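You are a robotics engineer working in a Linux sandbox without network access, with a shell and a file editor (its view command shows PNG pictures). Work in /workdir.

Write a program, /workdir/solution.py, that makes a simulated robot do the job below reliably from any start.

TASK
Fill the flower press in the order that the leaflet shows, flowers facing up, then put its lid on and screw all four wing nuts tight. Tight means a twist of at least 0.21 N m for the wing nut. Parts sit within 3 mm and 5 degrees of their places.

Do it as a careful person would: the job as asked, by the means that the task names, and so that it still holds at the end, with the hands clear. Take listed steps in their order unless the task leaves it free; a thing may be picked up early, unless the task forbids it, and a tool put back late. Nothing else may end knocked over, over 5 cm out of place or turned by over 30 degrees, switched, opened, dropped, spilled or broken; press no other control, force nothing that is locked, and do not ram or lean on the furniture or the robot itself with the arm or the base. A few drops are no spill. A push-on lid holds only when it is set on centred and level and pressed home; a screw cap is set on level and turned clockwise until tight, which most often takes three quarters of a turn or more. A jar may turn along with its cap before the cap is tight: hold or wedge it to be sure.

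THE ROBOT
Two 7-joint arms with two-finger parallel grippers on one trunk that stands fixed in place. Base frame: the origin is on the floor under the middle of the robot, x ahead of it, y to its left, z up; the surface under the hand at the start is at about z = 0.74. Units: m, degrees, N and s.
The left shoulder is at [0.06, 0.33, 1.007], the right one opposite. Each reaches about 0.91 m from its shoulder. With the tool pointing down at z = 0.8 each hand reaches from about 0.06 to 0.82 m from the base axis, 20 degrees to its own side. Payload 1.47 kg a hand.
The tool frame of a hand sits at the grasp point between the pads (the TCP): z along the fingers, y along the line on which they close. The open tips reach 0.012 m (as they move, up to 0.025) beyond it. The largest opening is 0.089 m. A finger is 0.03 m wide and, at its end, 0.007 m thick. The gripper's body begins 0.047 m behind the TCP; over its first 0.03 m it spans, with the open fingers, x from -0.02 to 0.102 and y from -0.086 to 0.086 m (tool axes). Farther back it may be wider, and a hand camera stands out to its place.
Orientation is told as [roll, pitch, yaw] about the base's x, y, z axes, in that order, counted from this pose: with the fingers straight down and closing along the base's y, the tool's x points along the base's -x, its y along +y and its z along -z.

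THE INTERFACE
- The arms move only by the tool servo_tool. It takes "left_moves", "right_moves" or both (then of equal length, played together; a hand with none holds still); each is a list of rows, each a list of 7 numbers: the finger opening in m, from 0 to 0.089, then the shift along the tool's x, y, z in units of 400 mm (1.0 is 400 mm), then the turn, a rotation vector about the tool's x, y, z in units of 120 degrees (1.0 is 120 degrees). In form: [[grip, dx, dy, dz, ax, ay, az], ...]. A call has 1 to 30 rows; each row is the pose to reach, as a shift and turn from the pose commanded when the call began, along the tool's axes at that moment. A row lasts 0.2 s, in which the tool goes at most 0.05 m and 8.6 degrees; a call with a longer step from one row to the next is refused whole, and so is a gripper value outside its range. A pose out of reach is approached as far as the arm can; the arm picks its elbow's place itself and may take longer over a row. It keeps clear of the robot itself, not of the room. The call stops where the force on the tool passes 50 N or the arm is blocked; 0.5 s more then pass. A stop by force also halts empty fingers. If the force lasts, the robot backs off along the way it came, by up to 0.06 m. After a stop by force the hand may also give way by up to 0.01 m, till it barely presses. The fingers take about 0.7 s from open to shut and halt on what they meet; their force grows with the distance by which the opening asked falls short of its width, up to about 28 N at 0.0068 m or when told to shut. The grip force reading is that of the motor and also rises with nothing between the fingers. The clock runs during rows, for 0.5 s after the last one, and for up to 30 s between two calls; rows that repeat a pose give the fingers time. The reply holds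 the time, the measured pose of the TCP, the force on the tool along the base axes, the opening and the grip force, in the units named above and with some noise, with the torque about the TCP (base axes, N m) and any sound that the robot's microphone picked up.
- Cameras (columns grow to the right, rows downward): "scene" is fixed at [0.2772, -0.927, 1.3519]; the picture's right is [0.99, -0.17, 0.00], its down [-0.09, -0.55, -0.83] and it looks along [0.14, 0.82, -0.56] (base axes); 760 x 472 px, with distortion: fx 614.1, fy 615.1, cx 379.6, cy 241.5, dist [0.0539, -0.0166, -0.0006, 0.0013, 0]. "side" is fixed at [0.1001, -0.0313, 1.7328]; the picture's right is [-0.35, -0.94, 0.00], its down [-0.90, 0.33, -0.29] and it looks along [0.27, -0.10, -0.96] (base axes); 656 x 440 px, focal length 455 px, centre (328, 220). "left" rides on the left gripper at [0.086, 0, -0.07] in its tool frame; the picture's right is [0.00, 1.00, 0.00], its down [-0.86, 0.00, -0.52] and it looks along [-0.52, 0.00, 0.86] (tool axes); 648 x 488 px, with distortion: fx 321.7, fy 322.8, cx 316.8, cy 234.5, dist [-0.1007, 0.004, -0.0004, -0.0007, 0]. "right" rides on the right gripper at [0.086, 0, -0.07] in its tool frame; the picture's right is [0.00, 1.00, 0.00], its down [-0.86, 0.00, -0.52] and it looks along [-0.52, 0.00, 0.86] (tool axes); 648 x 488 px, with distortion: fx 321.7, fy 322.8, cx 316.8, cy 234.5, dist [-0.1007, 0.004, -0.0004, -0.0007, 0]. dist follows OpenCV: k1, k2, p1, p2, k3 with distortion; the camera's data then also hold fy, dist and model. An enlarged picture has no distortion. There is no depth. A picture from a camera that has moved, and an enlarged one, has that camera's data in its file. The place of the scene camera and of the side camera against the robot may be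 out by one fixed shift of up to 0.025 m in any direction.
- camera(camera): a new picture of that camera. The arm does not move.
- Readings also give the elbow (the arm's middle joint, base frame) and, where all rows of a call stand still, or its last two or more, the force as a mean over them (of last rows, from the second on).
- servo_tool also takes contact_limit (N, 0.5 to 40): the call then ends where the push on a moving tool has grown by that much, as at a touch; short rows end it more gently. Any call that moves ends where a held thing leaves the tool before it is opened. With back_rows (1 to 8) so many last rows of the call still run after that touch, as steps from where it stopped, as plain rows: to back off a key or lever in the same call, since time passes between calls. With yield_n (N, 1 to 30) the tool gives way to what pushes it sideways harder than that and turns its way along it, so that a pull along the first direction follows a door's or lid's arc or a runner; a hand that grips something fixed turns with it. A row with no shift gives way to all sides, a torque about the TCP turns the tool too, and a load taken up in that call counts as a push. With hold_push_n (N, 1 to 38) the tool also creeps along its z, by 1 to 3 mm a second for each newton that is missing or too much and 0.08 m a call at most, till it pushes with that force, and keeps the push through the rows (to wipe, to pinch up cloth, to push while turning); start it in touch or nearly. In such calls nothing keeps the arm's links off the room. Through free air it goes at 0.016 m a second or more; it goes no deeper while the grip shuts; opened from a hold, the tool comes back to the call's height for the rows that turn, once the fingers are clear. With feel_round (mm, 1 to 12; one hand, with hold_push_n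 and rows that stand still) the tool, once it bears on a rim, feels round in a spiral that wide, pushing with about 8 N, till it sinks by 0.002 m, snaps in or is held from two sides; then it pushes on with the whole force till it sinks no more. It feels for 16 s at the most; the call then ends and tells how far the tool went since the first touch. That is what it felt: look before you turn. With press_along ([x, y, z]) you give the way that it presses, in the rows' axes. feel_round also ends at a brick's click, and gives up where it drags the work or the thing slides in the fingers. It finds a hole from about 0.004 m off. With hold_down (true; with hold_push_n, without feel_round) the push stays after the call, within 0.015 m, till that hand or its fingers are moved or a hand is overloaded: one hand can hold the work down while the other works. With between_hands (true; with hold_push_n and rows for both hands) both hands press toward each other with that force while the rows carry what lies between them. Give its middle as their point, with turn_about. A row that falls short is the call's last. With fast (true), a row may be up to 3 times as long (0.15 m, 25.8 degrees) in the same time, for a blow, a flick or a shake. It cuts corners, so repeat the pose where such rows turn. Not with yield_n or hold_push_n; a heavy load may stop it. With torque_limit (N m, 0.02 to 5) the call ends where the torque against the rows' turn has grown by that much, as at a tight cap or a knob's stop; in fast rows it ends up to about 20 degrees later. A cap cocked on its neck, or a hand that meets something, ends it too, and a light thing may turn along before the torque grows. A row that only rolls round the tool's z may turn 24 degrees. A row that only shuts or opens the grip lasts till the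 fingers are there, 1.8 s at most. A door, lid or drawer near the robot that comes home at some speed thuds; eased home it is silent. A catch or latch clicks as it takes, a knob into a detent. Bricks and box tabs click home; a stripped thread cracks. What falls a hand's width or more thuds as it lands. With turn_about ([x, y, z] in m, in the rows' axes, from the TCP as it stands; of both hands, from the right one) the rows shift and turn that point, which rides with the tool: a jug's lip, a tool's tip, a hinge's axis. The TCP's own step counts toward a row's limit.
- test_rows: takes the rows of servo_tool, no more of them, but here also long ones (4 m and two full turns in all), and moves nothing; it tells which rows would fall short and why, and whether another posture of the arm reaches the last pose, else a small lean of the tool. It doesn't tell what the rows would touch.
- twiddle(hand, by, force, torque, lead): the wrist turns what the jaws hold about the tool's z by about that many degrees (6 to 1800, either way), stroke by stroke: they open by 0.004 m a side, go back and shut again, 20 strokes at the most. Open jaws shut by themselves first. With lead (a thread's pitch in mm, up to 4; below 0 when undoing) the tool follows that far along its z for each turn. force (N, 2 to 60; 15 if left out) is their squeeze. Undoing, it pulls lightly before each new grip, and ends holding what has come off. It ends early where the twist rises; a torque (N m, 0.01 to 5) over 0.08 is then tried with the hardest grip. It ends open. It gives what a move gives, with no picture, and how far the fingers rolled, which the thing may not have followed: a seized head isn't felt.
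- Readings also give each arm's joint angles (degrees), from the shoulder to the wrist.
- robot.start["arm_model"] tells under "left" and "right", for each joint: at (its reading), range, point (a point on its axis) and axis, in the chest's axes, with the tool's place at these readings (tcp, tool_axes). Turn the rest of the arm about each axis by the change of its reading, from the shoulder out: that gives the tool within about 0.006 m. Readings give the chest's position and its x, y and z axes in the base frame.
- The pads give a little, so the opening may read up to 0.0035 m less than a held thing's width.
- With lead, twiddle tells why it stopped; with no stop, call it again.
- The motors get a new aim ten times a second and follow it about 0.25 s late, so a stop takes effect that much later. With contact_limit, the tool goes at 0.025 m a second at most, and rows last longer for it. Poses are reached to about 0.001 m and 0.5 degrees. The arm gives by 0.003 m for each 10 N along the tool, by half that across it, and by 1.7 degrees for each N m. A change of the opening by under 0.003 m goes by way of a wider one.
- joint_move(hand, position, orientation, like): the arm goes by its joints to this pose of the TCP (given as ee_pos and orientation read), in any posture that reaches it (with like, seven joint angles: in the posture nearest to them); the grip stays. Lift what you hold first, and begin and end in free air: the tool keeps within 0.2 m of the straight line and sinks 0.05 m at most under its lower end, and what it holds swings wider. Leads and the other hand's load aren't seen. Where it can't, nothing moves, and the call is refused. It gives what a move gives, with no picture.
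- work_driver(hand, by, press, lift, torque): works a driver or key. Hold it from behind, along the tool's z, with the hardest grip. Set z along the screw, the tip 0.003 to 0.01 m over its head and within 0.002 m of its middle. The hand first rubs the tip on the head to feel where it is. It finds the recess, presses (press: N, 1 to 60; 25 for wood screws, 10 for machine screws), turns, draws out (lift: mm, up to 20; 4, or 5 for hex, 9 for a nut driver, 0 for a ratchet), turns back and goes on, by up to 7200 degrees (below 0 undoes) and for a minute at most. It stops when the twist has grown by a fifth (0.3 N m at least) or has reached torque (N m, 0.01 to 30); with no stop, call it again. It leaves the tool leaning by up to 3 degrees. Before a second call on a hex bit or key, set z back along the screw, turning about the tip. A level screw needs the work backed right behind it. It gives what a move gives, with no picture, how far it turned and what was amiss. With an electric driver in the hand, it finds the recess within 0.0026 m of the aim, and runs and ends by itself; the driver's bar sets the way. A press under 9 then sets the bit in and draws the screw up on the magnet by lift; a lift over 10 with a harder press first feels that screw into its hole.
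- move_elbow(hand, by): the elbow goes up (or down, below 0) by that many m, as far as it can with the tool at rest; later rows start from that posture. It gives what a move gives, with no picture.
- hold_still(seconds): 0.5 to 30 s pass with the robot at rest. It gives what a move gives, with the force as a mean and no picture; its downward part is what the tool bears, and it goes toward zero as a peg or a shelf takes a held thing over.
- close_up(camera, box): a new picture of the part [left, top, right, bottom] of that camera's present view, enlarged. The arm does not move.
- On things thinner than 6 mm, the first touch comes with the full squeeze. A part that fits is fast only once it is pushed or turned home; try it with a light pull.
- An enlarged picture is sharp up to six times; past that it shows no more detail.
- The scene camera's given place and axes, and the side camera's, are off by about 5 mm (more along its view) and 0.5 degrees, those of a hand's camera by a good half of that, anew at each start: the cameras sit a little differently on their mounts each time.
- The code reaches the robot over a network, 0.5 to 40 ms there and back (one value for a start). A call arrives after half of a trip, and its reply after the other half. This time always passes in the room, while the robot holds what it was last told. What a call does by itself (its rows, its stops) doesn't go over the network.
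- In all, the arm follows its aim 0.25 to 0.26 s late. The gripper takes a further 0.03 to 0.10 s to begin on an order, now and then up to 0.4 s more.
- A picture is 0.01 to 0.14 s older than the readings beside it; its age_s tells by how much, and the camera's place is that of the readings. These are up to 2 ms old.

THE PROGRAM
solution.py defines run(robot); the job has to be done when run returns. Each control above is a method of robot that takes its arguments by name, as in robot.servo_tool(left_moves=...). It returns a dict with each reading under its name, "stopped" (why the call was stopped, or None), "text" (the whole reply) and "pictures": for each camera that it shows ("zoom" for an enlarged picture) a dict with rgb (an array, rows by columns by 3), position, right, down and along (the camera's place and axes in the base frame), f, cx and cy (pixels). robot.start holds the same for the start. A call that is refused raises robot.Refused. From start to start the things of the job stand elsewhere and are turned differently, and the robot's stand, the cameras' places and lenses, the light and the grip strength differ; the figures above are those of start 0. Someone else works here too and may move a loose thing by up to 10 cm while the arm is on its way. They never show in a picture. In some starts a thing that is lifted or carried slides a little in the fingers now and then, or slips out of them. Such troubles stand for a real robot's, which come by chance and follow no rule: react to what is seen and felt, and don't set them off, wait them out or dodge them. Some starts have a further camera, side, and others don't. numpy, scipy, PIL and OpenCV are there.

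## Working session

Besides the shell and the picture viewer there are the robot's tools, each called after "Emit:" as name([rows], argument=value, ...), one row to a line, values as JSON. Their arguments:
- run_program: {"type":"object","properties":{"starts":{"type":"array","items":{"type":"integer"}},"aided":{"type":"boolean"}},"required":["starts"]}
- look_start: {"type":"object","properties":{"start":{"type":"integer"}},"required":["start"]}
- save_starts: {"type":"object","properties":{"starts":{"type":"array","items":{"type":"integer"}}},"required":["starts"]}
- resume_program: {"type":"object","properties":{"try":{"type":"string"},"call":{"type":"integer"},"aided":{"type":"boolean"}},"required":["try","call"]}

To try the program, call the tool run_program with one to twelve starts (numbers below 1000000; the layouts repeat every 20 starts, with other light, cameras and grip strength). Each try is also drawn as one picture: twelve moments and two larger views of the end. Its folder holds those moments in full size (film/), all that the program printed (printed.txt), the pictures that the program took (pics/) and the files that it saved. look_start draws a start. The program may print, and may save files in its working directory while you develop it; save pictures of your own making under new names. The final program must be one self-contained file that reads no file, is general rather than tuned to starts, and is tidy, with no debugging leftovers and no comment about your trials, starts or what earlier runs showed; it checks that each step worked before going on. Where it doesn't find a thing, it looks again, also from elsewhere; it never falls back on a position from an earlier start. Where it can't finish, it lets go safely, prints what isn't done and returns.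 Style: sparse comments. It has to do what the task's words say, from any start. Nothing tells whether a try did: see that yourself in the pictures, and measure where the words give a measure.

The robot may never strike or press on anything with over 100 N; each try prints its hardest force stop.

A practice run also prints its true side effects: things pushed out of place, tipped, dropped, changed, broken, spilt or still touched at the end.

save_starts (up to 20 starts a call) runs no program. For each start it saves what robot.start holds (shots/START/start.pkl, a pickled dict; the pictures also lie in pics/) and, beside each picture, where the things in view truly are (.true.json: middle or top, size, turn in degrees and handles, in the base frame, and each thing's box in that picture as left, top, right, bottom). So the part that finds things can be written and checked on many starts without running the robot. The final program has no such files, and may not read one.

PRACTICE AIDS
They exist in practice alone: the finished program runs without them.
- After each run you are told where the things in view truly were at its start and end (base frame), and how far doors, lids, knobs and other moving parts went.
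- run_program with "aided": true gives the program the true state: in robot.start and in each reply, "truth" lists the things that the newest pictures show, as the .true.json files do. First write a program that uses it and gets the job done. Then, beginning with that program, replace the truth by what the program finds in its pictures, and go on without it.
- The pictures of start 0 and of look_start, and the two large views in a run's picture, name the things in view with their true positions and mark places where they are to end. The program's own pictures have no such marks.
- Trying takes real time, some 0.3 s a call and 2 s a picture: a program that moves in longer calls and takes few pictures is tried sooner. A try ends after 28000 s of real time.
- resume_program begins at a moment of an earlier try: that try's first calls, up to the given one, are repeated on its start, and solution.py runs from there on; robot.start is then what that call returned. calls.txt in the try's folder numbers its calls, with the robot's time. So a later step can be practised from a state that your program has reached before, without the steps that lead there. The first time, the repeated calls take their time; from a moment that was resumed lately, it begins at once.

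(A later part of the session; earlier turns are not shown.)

```bash
cd /workdir; sed -n '520,600p' src/c_job.py; cat build.sh; cat dev/opts.py; cat dev/hooks.py
```

```text
        while len(twists) < 6 and not (len(twists) > 1 and min(twists[-2:]) > TORQUE):
            self.stroke(corner, 5 if self.twists.get(corner, 0) > 0.18 else 12, 0.7, 10)
            self.twists[corner] = 1.0 if self.driver.stopped else self.driver.moment[2]
            twists.append(self.twists[corner])
        self.leave()
        return min(twists) > TORQUE

    def seat_nut(self, corner):
        arm = self.driver
        self.overhead(arm)
        held, origin = self.retry(self.take_nut, tries=12)
        bolt = arm.base @ vec(*np.multiply(corner, BOLT_AT), BOLT_HEIGHT)
        if not self.start_nut(held, bolt):
            self.put_nut(arm, held, origin, 0.011)
            raise Trouble("a nut does not take the thread")
        self.grips[corner] = Pose(bolt + (TIP + 0.009) * Z, down(arm.pose.yaw + 180))
        arm.grip(0.03)
        arm.move(arm.aim + 0.01 * Z, rest=1)

    def tighten(self):
        """Tighten crosswise, a little at a time so that the lid stays level, until a round finds all nuts tight."""
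        for degrees, corner in itertools.product((170, 90), CORNERS):
            self.run_down(corner, degrees)
        for _ in range(15):
            if all([self.firm_up(corner) for corner in CORNERS]):
                return
        raise Trouble("the nuts do not get tight")

    def do(self):
        self.find_press()
        self.driver = self.nearest(self.base.p)
        for arm in self.driver, self.other(self.driver):
            self.gauge(arm)
        order = self.read_order()
        for k, kind in enumerate(order):
            self.add_sheet(kind, order[k:].count(kind))
        self.add_lid()
        for corner in CORNERS:
            self.retry(self.seat_nut, corner, tries=4)
            self.run_down(corner, 1440)
        self.tighten()
        for arm in self.arms:
            arm.park()


def run(robot):
    job = Job(robot)
    try:
        job.do()
    except (Trouble, robot.Refused) as trouble:
        print("Not done:", trouble)
        job.let_go()
#!/bin/bash
cd /workdir
if [ "$1" = final ]; then cat src/a_core.py src/b_vision.py src/c_job.py > solution.py
else cat src/a_core.py src/b_vision.py src/c_job.py dev/hooks.py dev/opts.py ${1:+dev/$1.py} dev/spy.py > solution.py; fi
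python3 -m pyflakes solution.py 2>/dev/null | head; python3 -c "import ast;ast.parse(open('solution.py').read())"
QUIET = ('other', 'do', 'nearest', 'use', 'overviews', 'fits', 'free_spots', 'driver_grips', 'moving_grips', 'place_for', 'retry', 'tilted_place', 'roll', 'stroke', 'lower_edge', 'lid_plan', 'visit', 'leave')
LOUD = ('calibrate', 'fit_nut', 'follow_slide')
MAIN = None
PEEK = ('start_nut', 'put_nut')


# ---- dev hooks
import pickle, time
np.set_printoptions(precision=4, suppress=True, linewidth=220)
LOG = open('log.txt', 'w')
def log(*a): print(*a, file=LOG, flush=True)
class Spy:
    def __init__(s, robot):
        s.r = robot; s.start = robot.start; s.Refused = robot.Refused; s.n = 0; s.tag = ''; s.meta = []; s.last = robot.start
        s.truth = robot.start.get('truth', [])
    def __getattr__(s, name):
        f = getattr(s.r, name)
        def call(**kw):
            try: r = f(**kw)
            except s.Refused as e:
                log('REFUSED', name, str(e)[:200]); raise
            s.n += 1; s.last = {**s.last, **r}
            ex = [l for l in r['text'].split('\n') if not l.startswith(('time', 'left_', 'right_', 'chest', 'left joints', 'right joints', 'stopped')) and 'times;' not in l and l]
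            if name in ('close_up', 'camera'): ex = []
            if r.get('stopped') or ex: log('  #%d t%.0f' % (s.n, s.last['time']), (r.get('stopped') or '')[:60], str(ex)[:250] if ex else '')
            if r.get('pictures'):
                s.truth = r.get('truth', [])
                for k, p in r['pictures'].items():
                    s.meta.append(dict(n=s.n, tag=s.tag, key=k, cam=kw.get('camera'), pic={a: b for a, b in p.items() if a != 'rgb'}, reply={a: b for a, b in s.last.items() if a not in ('pictures', 'text', 'arm_model')}, fresh='time' in r))
                pickle.dump(s.meta, open('meta.pkl', 'wb'))
            return r
        return call
    def q(s, n): return np.round(s.last[n + '_joint angles']).astype(int)
def things(truth, word): return [t for t in truth if word in t['name']]
```

```bash
cd /workdir; cat src/b_vision.py; cat dev/spy.py; cat lg.py
```

```text
def outline(corners, z=0.0, piece=0.01, closed=True):
    """A counter-clockwise outline as short pieces: both ends and a point 1 m out from the middle."""
    points = [vec(x, y, z) for x, y in corners]
    pieces = []
    for a, b in zip(points, points[1:] + points[:1] * closed):
        marks = np.linspace(a, b, max(1, round(np.linalg.norm(b - a) / piece)) + 1)
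        pieces += [(p, q, (p + q) / 2 + unit(np.cross(b - a, Z))) for p, q in zip(marks, marks[1:])]
    return np.array(pieces)


def all_round(shape):
    return np.concatenate([shape @ rot(Z, 90 * k).T for k in range(4)])


def circle(x, y, radius, count=8):
    return [(x + radius * np.cos(a), y + radius * np.sin(a)) for a in np.arange(count) * 2 * np.pi / count]


def split(shape):
    middle = shape[:, :2].mean(1)
    return middle, shape[:, 2] - middle


FLAT = SHEET_HALF - CHAMFER
SHEET = all_round(outline([(SHEET_HALF, -FLAT), (SHEET_HALF, FLAT), (FLAT, SHEET_HALF)], closed=False))
STANDING = Pose((0, 0, SHEET_HALF), rot(Y, -90))
SIDES = all_round(outline([(PLATE_HALF, -0.035), (PLATE_HALF, 0.035)], closed=False))
STOPS = all_round(outline([(0.074, 0.045), (0.074, 0.074), (0.045, 0.074)], closed=False))
RIM = all_round(outline([(PLATE_HALF, -0.06), (PLATE_HALF, 0.06)], closed=False))
BOLT_TIP = outline(circle(0, 0, 0.002, 12))
BOLT_TIPS = all_round(BOLT_TIP + (BOLT_AT, BOLT_AT, BOLT_HEIGHT))
HOLES = all_round(outline(circle(BOLT_AT, BOLT_AT, 0.0042, 12)[::-1]))
HELD_LID = np.concatenate([HOLES, RIM[np.abs(RIM[:, 0, 0]) > 0.065]])
BAR = outline([(0.009, -0.055), (0.009, 0.055), (-0.009, 0.055), (-0.009, -0.055)], 0.016)
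WOOD = vec(1.47, 1, 0.62)
FLOWERS = {"pansy": vec(0, -1, 1), "fern": vec(-1, 1, 0), "marigold": vec(1, 0, -1)}
FLOWER_CELLS = (0, 0), (44, -104), (44, 0)


def warmth(rgb):
    return (rgb[..., 0] - rgb[..., 2]) / (rgb[..., 0] + rgb[..., 2] + 20)


def wood_edge(inner, outer):
    return np.clip((warmth(inner) - warmth(outer)) / 0.3, -1, 1)


def dark_edge(inner, outer):
    return (inner[..., 0] - outer[..., 0]) / (inner[..., 0] + outer[..., 0] + 20)


def any_edge(inner, outer):
    change = np.linalg.norm(inner - outer, axis=-1) / (np.linalg.norm(inner + outer, axis=-1) + 40)
    return change / (change + 0.03)


def scan(view, pose, shape, spread, step, edge, count=1):
    """The best (score, pose) pairs on a grid of shifts and turns, by the contrast across an outline."""
    middle, normal = split(shape)
    probes = np.stack([middle - 0.8 * step * normal, middle + 0.8 * step * normal])
    xs, ys, turns = (np.linspace(-s, s, 2 * int(np.ceil(s / d)) + 1)
                     for s, d in zip(spread, (step, step, np.degrees(step / 0.06))))
    scores = np.zeros((len(xs), len(ys), len(turns)))
    for (i, x), (k, turn) in itertools.product(enumerate(xs), enumerate(turns)):
        points = (pose.slid(x, 0, turn) @ probes)[:, None] + ys[:, None, None] * pose.R[:, 1]
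        inner, outer = map(view.sample, view.project(points))
        scores[i, :, k] = np.nan_to_num(edge(inner, outer)).mean(1)
    found = []
    for _ in range(count):
        i, j, k = np.unravel_index(scores.argmax(), scores.shape)
        found.append((scores[i, j, k], pose.slid(xs[i], ys[j], turns[k])))
        scores[np.hypot(xs[:, None] - xs[i], ys - ys[j]) < 0.04] = -1
    return found


def trace(view, shape, reach):
    """Where the sharpest edge crosses each piece: which pieces have one, its pixel, its normal in m per pixel."""
    middle, ends = split(shape)[0], view.project(shape[:, :2])
    tangent = ends[:, 1] - ends[:, 0]
    side = tangent[:, ::-1] * (1, -1) / np.linalg.norm(tangent, axis=1, keepdims=True)
    scale = np.linalg.norm(middle - view.camera.p, axis=1, keepdims=True) / view.focal[0]
    across = np.linspace(-1, 1, 41) * np.maximum(reach / scale, 5)
    strips = np.linspace(ends[:, 0], ends[:, 1], 9)[1:-1, :, None] + across[..., None] * side[:, None]
    slope = np.linalg.norm(np.gradient(np.mean([view.sample(s) for s in strips], 0), axis=1), axis=-1)
    slope = ndimage.gaussian_filter1d(np.nan_to_num(slope), 1.5, axis=1)
    peak = slope.argmax(1)
    near = np.abs(np.arange(41) - peak[:, None]) <= 6
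    weight = np.maximum(slope - 0.7 * slope.max(1, keepdims=True), 0) * near + 1e-9
    seen = (peak > 2) & (peak < 38) & (slope.max(1) > 1.5 * np.median(slope, 1)) & (slope.min(1) > 0)
    spot = ends.mean(1) + side * ((weight * across).sum(1) / weight.sum(1))[:, None]
    return seen, spot[seen], (side * scale)[seen]


def refine(view, pose, shape, reach):
    """The pose that lays an outline, slightly grown or shrunk, on the picture's edges; the share that agrees."""
    for width in (reach, 0.6 * reach):
        seen, pixels, normals = trace(view, pose @ shape, width)
        if seen.sum() < 8:
            return pose, 0.0
        middle, outward = split(shape[seen])

        def misses(d):
            points = pose.slid(d[0] / 1000, d[1] / 1000, d[2]) @ (middle + outward * d[3] / 1000)
            return np.append(1000 * ((view.project(points) - pixels) * normals).sum(1), 0.3 * d[3])

        fit = least_squares(misses, least_squares(misses, np.zeros(4), loss="soft_l1", f_scale=0.3).x,
                            loss="cauchy", f_scale=0.2)
        pose = pose.slid(fit.x[0] / 1000, fit.x[1] / 1000, fit.x[2])
    return pose, (np.abs(fit.fun[:-1]) < 1500 * np.linalg.norm(normals, axis=1)).sum() / len(shape)


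def locate(view, guess, shape, shift, turn, step=0.001, edge=any_edge):
    pose = scan(view, guess, shape, (shift, shift, turn), step, edge)[0][1]
    return refine(view, pose, shape, min(2.5 * step, 0.001 + step))


def follow_slide(view, tool, held, shape):
    """The pose in the hand of a thing that may have slid between the fingers; the share of edges that agrees."""
    pads = tool @ Pose(R=rot(X, 90))
    thing = pads.inverse() @ tool @ held
    shape = thing @ shape
    slid, agreed = locate(view, pads, shape[shape[:, 0, 0] > -0.03], 0.02, 8)
    return tool.inverse() @ slid @ thing, agreed


def find_base(view):
    """The pose of the top of the press's base, known by the stops at its corners."""
    area = Pose((0.52, -0.05, TABLE + BOARD + PLATE))
    shape = np.concatenate([SIDES, STOPS])
    rough = [pose for _, pose in scan(view, area, shape[::2], (0.25, 0.4, 45), 0.005, wood_edge, 4)]
    score, pose = max((scan(view, pose, shape, (0.006, 0.006, 5), 0.002, wood_edge)[0] for pose in rough),
                      key=lambda found: found[0])
    return pose if score > 0.3 else None


def far_sides(view, base):
    """The top edges of the base that stand against the board in this view."""
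    middle, normal = split(SIDES)
    return SIDES[((base.inverse() @ view.camera.p - middle) * normal).sum(1) < 0]


def calibrate(views, base, height_doubt):
    """The error of a hand camera's mount and the pose of the base, from views of the base."""
    def unpack(d):
        mount = Pose(d[:3] / 1000, Rotation.from_rotvec(d[3:6], degrees=True).as_matrix())
        return mount, base.slid(d[6] / 1000, d[7] / 1000, d[8], d[9] / 1000), vec(1 + d[10] / 66, 1 + d[10] / 66, 1)

    def misses(d):
        mount, pose, size = unpack(d)
        parts = [((view.project(pose @ (middle * size), view.given @ mount) - pixels) * normals).sum(1)
                 for view, (middle, pixels, normals) in zip(views, edges)]
        miss = 1000 * np.concatenate(parts)
        doubt = d / (2, 2, 3, 0.2, 0.2, 0.2, 20, 20, 20, height_doubt, 0.3)
        return np.concatenate([miss / (1 + (miss / outlier) ** 2) ** 0.4, 0.25 * doubt])

    shape = np.concatenate([SIDES, STOPS])
    poses = [scan(view, base, shape, (0.014, 0.014, 4), 0.001, wood_edge)[0][1] for view in views]
    d = np.zeros(11)
    for reach, outlier in ((0.003, 3.0), (0.0015, 0.4)):
        edges = []
        for view, pose in zip(views, poses):
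            sides = far_sides(view, pose)
            seen, pixels, normals = trace(view, pose @ sides, reach)
            edges.append((split(sides)[0][seen], pixels, normals))
        fit = least_squares(misses, d)
        d = fit.x
        mount, pose, _ = unpack(d)
        poses = [pose] * len(views)
        for view in views:
            view.camera = view.given @ mount
    if (np.abs(fit.fun[:-11]) < 0.3).sum() < 12 * len(views):
        raise Trouble("the base of the press is not seen clearly")
    return mount, pose


def colour_balance(views, base):
    """The gains that give the wood of the base its usual colour."""
    wood = np.nanmedian([view.flat(base, (0.04, 0.04), 0.004)[0] for view in views], (0, 1, 2))
    return WOOD * wood[1] / wood


def read_leaflet(view, base):
    """The flowers in the order of the leaflet's steps."""
    slant = base @ Pose((0.29, 0, 0.116), rot(Y, -54) @ rot(Z, 180))
    page = np.nan_to_num(view.flat(slant, (0.19, 0.33), 0.002)[0])
    blooms = {}
    for name, tint in FLOWERS.items():
        colour = cv2.GaussianBlur((page @ tint).astype(np.float32), (0, 0), 2.5)
        around = np.max([ndimage.shift(colour, step, order=1, mode="nearest") for step in circle(0, 0, 11)[1:]], 0)
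        blooms[name] = ndimage.maximum_filter(colour - around, 21) / max((colour - around).max(), 8)

    def match(order):
        cells = [ndimage.shift(blooms[name], np.negative(cell), order=0) for name, cell in zip(order, FLOWER_CELLS)]
        return np.min(cells, 0).max()

    *_, second, best = sorted(itertools.permutations(FLOWERS), key=match)
    return best if match(best) > max(0.5, 1.3 * match(second)) else None


def kind_of(view, sheet):
    """"card" or the name of the flower on a sheet's upper face."""
    face, _ = view.flat(sheet, (0.05, 0.05), 0.002)
    middle, border = face[8:-8, 8:-8].reshape(-1, 3), face[10:-10, [0, 1, -2, -1]].reshape(-1, 3)
    paper = np.nanmedian(border, 0)
    if warmth(paper) > 0.22:
        return "card"
    shade = np.nan_to_num(middle / paper, nan=1)
    ink = shade[shade.min(1) < 0.7]
    if len(ink) < 0.2 * len(shade):
        return None
    pansy, fern, marigold = np.array(list(FLOWERS.values())) @ ink.T / (ink.sum(1) + 0.3)
    shares = {"pansy": np.mean(pansy > 0.1), "fern": 0.7 * np.mean(fern > 0.03),
              "marigold": np.mean((marigold > 0.15) & (fern < -0.05))}
    return max(shares, key=shares.get) if max(shares.values()) > 0.25 else None


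def find_sheets(view, area, spread):
    """The sheets that stand on edge in this area of the board: (kind, pose of the sheet)."""
    shape, sheets = STANDING @ SHEET, []
    for score, rough in scan(view, area, shape, spread, 0.003, any_edge, 6):
        foot, agreed = locate(view, rough, shape[shape[:, 0, 2] > 0.035], 0.004, 4)
        kind = kind_of(view, foot @ STANDING) if score > 0.6 and agreed > 0.7 else None
        if kind and all(np.linalg.norm((foot @ STANDING).p - other.p) > 0.04 for _, other in sheets):
            sheets.append((kind, foot @ STANDING))
    return sheets


def find_lid(view, area, spread, base):
    """The pose of the lid's top, its y along the bar."""
    for score, rough in scan(view, area, RIM[::2], (*spread, 45), 0.005, wood_edge, 3):
        if score > 0.7 and np.linalg.norm(rough.p - base.p) > 0.1:
            lid = scan(view, rough, RIM, (0.008, 0.008, 6), 0.0015, wood_edge)[0][1]
            lid = refine(view, lid, RIM, 0.0025)[0]
            ways = [lid.slid(0, 0, turn) for turn in (0, 90)]
            return max(ways, key=lambda way: scan(view, way, BAR, (0.002, 0.002, 0), 0.001, any_edge)[0][0])
    return None


WING = vec((6, 1), (14, 8), (15, 10), (15, 14.8), (13.7, 16.6), (10.4, 17), (8, 15.5), (5.3, 8)) / 1000
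NUT = [np.array([(x, y, z) for x, y in circle(0, 0, 0.0063, 16) for z in (0, 0.0076)]),
       *(np.array([(side * u, y, v) for u, v in WING for y in (-0.0014, 0.0014)]) for side in (1, -1))]
NUT_MIDDLE, WING_TIPS = vec(0, 0, 0.008), vec(0, 0, 0.0124)


def yellowness(rgb):
    return (rgb[..., 1] - rgb[..., 2]) / (np.abs(rgb[..., 0] - rgb[..., 2]) + 5)


def brass(view):
    rgb = view.rgb
    metal = np.clip((warmth(rgb) - 0.2) / 0.14, 0, 1) * np.clip((yellowness(rgb) - 0.43) / 0.07, 0, 1)
    bright = rgb[..., 1] - np.median(rgb[..., 1])
    glint = ((rgb[..., 1] > 235) & (bright > 40)) | ((yellowness(rgb) > 0.72) & (warmth(rgb) > 0.05) & (bright > 25))
    return cv2.resize(np.maximum(metal, glint), None, fx=0.5, fy=0.5, interpolation=cv2.INTER_AREA)


def silhouette(view, parts, size):
    image = np.zeros(size, np.uint8)
    for part in parts:
        pixels = np.clip((view.project(part) - 0.5) * 8, -1e5, 1e5).astype(np.int32)
        cv2.fillConvexPoly(image, cv2.convexHull(pixels), 255, cv2.LINE_AA, 4)
    return image.astype(np.float32) / 255


def nut_match(views, masks, pose, margin=13):
    """From 0 to 1, how well the brass in the pictures fills a nut's shape and ends at its border."""
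    total = 0.0
    for view, mask in zip(views, masks):
        inside = silhouette(view, [pose @ part for part in NUT], mask.shape)
        border = cv2.dilate(inside, np.ones((margin, margin))) - inside
        total += (inside * mask).sum() / (inside.sum() + (border * mask).sum() + 1)
    return total / len(views)


def blob_middle(views, masks, near):
    """The point where the patches of brass nearest to a point meet in these views."""
    crosses, sides = [], []
    for view, mask in zip(views, masks):
        solid = ndimage.binary_opening(ndimage.binary_closing(mask > 0.7, iterations=3), iterations=3)
        _, _, stats, centres = cv2.connectedComponentsWithStats(solid.astype(np.uint8))
        longest, area = stats[:, 2:4].max(1), stats[:, 4]
        pixels = 2 * centres[(area > 200) & (area > 0.12 * longest ** 2) & (longest < 160)] + 0.5
        if not len(pixels):
            return near
        pixel = pixels[np.linalg.norm(pixels - view.project(near), axis=1).argmin()]
        ray = unit(view.camera.R @ np.append((pixel - view.centre) / view.focal, 1))
        crosses.append(np.eye(3) - np.outer(ray, ray))
        sides.append(crosses[-1] @ view.camera.p)
    return np.linalg.solve(np.sum(crosses, 0), np.sum(sides, 0))


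def fit_nut(views, near):
    """The pose of a nut (origin under the hub, x along the wings) that lies near this point, and the match."""
    def pose_of(d):
        R = rot(Z, 5 * d[3]) @ rot(X, 5 * d[4]) @ rot(Y, 5 * d[5])
        return Pose(middle + d[:3] / 1000 - R @ NUT_MIDDLE, R)

    def improve(d, size, rounds):
        corners = d + size * np.vstack([np.zeros(6), np.eye(6)])
        fit = minimize(lambda d: -nut_match(views, masks, pose_of(d)), d, method="Nelder-Mead",
                       options={"initial_simplex": corners, "maxfev": rounds, "xatol": 0.05})
        return fit.fun, fit.x

    masks = [brass(view) for view in views]
    middle, results = blob_middle(views, masks, near), []
    for lean, span in ((0, 180), (90, 360), (119, 360)):
        guesses = [vec(0, 0, 0, yaw / 5, lean / 5, 0) for yaw in range(0, span, 10)]
        results.append(improve(max(guesses, key=lambda d: nut_match(views, masks, pose_of(d))), 1.5, 250))
    pose = pose_of(improve(min(results, key=lambda result: result[0])[1], 0.8, 400)[1])
    return pose, nut_match(views, masks, pose, 37)


def brass_spots(view, plane, half):
    """Small lone patches of brass on a plane as (score, point), and all points of brass or wood."""
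    image, points = view.flat(plane, half, 0.001)
    image = np.nan_to_num(image)
    warm = np.clip((warmth(image) - 0.1) / 0.2, 0, 1)
    glint = (yellowness(image) > 0.72) & (warmth(image) > 0.08)
    metal = np.maximum(warm * np.clip((yellowness(image) - 0.46) / 0.08, 0, 1), glint).astype(np.float32)
    distance = np.hypot(*np.mgrid[-24:25, -24:25])
    core, ring = (mask / mask.sum() for mask in (distance < 7.5, (distance > 17) & (distance < 24)))
    score = cv2.filter2D(metal, -1, core - 1.5 * ring, borderType=cv2.BORDER_CONSTANT)
    peaks = (score == ndimage.maximum_filter(score, 25)) & (score > 0.2)
    return list(zip(score[peaks], points[peaks])), points[::2, ::2][warm[::2, ::2] > 0.9]

# ---- dev spy: wraps Job methods for logging
import traceback, functools
_run = run
SP = [None]
def fmt(v):
    if isinstance(v, Pose): return 'P(%.1f,%.1f,%.1f|%s)' % (*v.p * 1000, ','.join('%.1f' % a for a in turn_of(v.R)))
    if isinstance(v, Arm): return v.name
    if isinstance(v, View): return 'view'
    if isinstance(v, (tuple, list)): return '(' + ' '.join(map(fmt, v)) + ')'
    if isinstance(v, (float, np.floating)): return '%.4g' % v
    return str(v)
def tline(word, origin=None):
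    S = SP[0]
    o = np.zeros(3) if origin is None else origin
    return ' | '.join('%s %d,%d,%d y%d t%d' % (t['name'].split()[0][:4] if 'blot' in t['name'] else t['name'].split()[-1][:4], *np.round((vec(*t['centre']) - o) * 1000), t['yaw'], t['tilt']) for t in S.truth if word(t))
def stack():
    S = SP[0]; b = things(S.truth, 'base')
    if b:
        c = vec(*b[0]['centre']); c[2] = 0.757
        log('   TRUTH', b[0]['centre'], b[0]['yaw'], tline(lambda t: np.hypot(*(vec(*t['centre']) - c)[:2]) < 0.09 and 'board' not in t['name'] and 'base' not in t['name'], c))
DEPTH = [0]
def wrapm(cls, name, after=None, tag=True):
    f = getattr(cls, name) if cls else globals()[name]
    @functools.wraps(f)
    def g(*a, **k):
        S = SP[0]; old = S.tag
        if cls and tag: S.tag = name
        DEPTH[0] += 1
        try: r = f(*a, **k)
        except Trouble as e:
            log('TROUBLE in', name, e, 'q', S.q('left'), S.q('right')); raise
        finally: S.tag = old; DEPTH[0] -= 1
        log(' ' * DEPTH[0] + '#%d t%.0f' % (S.n, S.last['time']), name, fmt(a[1:] if cls else ()), '->', fmt(r))
        if after: after(*a)
        return r
    setattr(cls, name, g) if cls else globals().__setitem__(name, g)
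for n in [n for n in vars(Job) if not n.startswith('_') and callable(getattr(Job, n)) and n not in QUIET]:
    wrapm(Job, n, (lambda *a: stack()) if n in ('see_top', 'see_in_hand') else (lambda *a: log('   TRUTH', tline(lambda t: 'nut' in t['name']))) if n == 'see_nut' else (lambda s, *a: log('   spots', np.round(np.array(s.spots)[:, :2] * 1000).astype(int).tolist() if s.spots else [])) if n == 'survey' else None)
def peek(name):
    f = getattr(Job, name)
    def g(s, *a, **k):
        S = SP[0]
        if AIDED[0]:
            old = S.tag; S.tag = 'peek_' + name; arm = a[0] if isinstance(a[0], Arm) else s.driver
            S.camera(camera=arm.name); S.tag = old
            held = [v for v in a if isinstance(v, Pose)]
            if held:
                e = arm.pose @ held[0]; lid = 'lid' in name; p = e @ (vec(0, 0, 0.0035) if lid else NUT_MIDDLE)
                log('   HELD', name, 'yaw %.0f tilt %.0f:' % (e.yaw, tilt(e)), tline(lambda t: ('lid' if lid else 'nut') in t['name'] and np.linalg.norm(t['centre'] - p) < 0.05, p))
            else: stack()
        return f(s, *a, **k)
    setattr(Job, name, g)
AIDED = [False]
for n in PEEK: peek(n)
_press = Arm.press
def press(s, force, *a, **k):
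    z = s.pose.p[2]; f = s.force; _press(s, force, *a, **k); log('     press z %.1f -> %.1f' % (1000 * z, 1000 * s.pose.p[2]), 'xy', s.pose.p[:2], 'F', f, s.force, 'M', s.moment)
Arm.press = press
_stroke = Job.stroke
def stroke(s, *a, **k):
    r = _stroke(s, *a, **k); A = s.driver; log('        stroke %.0f' % r, np.round(A.pose.p * 1000, 1), 'F', A.force, 'Mz', A.moment[2], 'q7', A.last_joint, 'w %.1f' % (A.width * 1000)); return r
Job.stroke = stroke
for n in LOUD: wrapm(None, n)
_fly, _settle = Arm.fly, Arm.settle
def fly(s, goal, posture):
    _fly(s, goal, posture); log('     fly', s.name, 't%.0f' % SP[0].last['time'], SP[0].q(s.name), 'err %.1f' % (1000 * np.linalg.norm(s.pose.p - goal.p)))
def settle(s, goal, *a, **k):
    n = SP[0].n; _settle(s, goal, *a, **k); log('     settle', SP[0].n - n, np.round((s.pose.p - goal.p) * 1000, 1), SP[0].q(s.name), 'F', s.force)
Arm.fly, Arm.settle = fly, settle
def run(robot):
    t0 = time.time(); S = SP[0] = Spy(robot); AIDED[0] = 'truth' in robot.start
    try: (MAIN or _run)(S)
    except Exception: log(traceback.format_exc()); print('EXC', traceback.format_exc()[-300:])
    log('END t%.0f real %.0f calls %d' % (S.last['time'], time.time() - t0, S.n))
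import sys,re
# compact view of stroke lines
out=[];cur=[]
for l in open(sys.argv[1]):
    m=re.match(r'\s+stroke (\S+) .*Mz (\S+) q7 (\S+) w (\S+)',l)
    if m: cur.append('%s:%s/%s'%(m[1],m[2],m[4])); continue
    if cur and ('run_down' in l or 'firm_up' in l): l=l.rstrip()+'   '+' '.join(cur)+'\n'; cur=[]
    if re.search(sys.argv[2] if len(sys.argv)>2 else '.',l): print(l.rstrip()[:260])
```

```bash
cd /workdir; ./build.sh; md5sum solution.py
```

```text
8ec732178e606548fba8c81c8baab84a  solution.py
```

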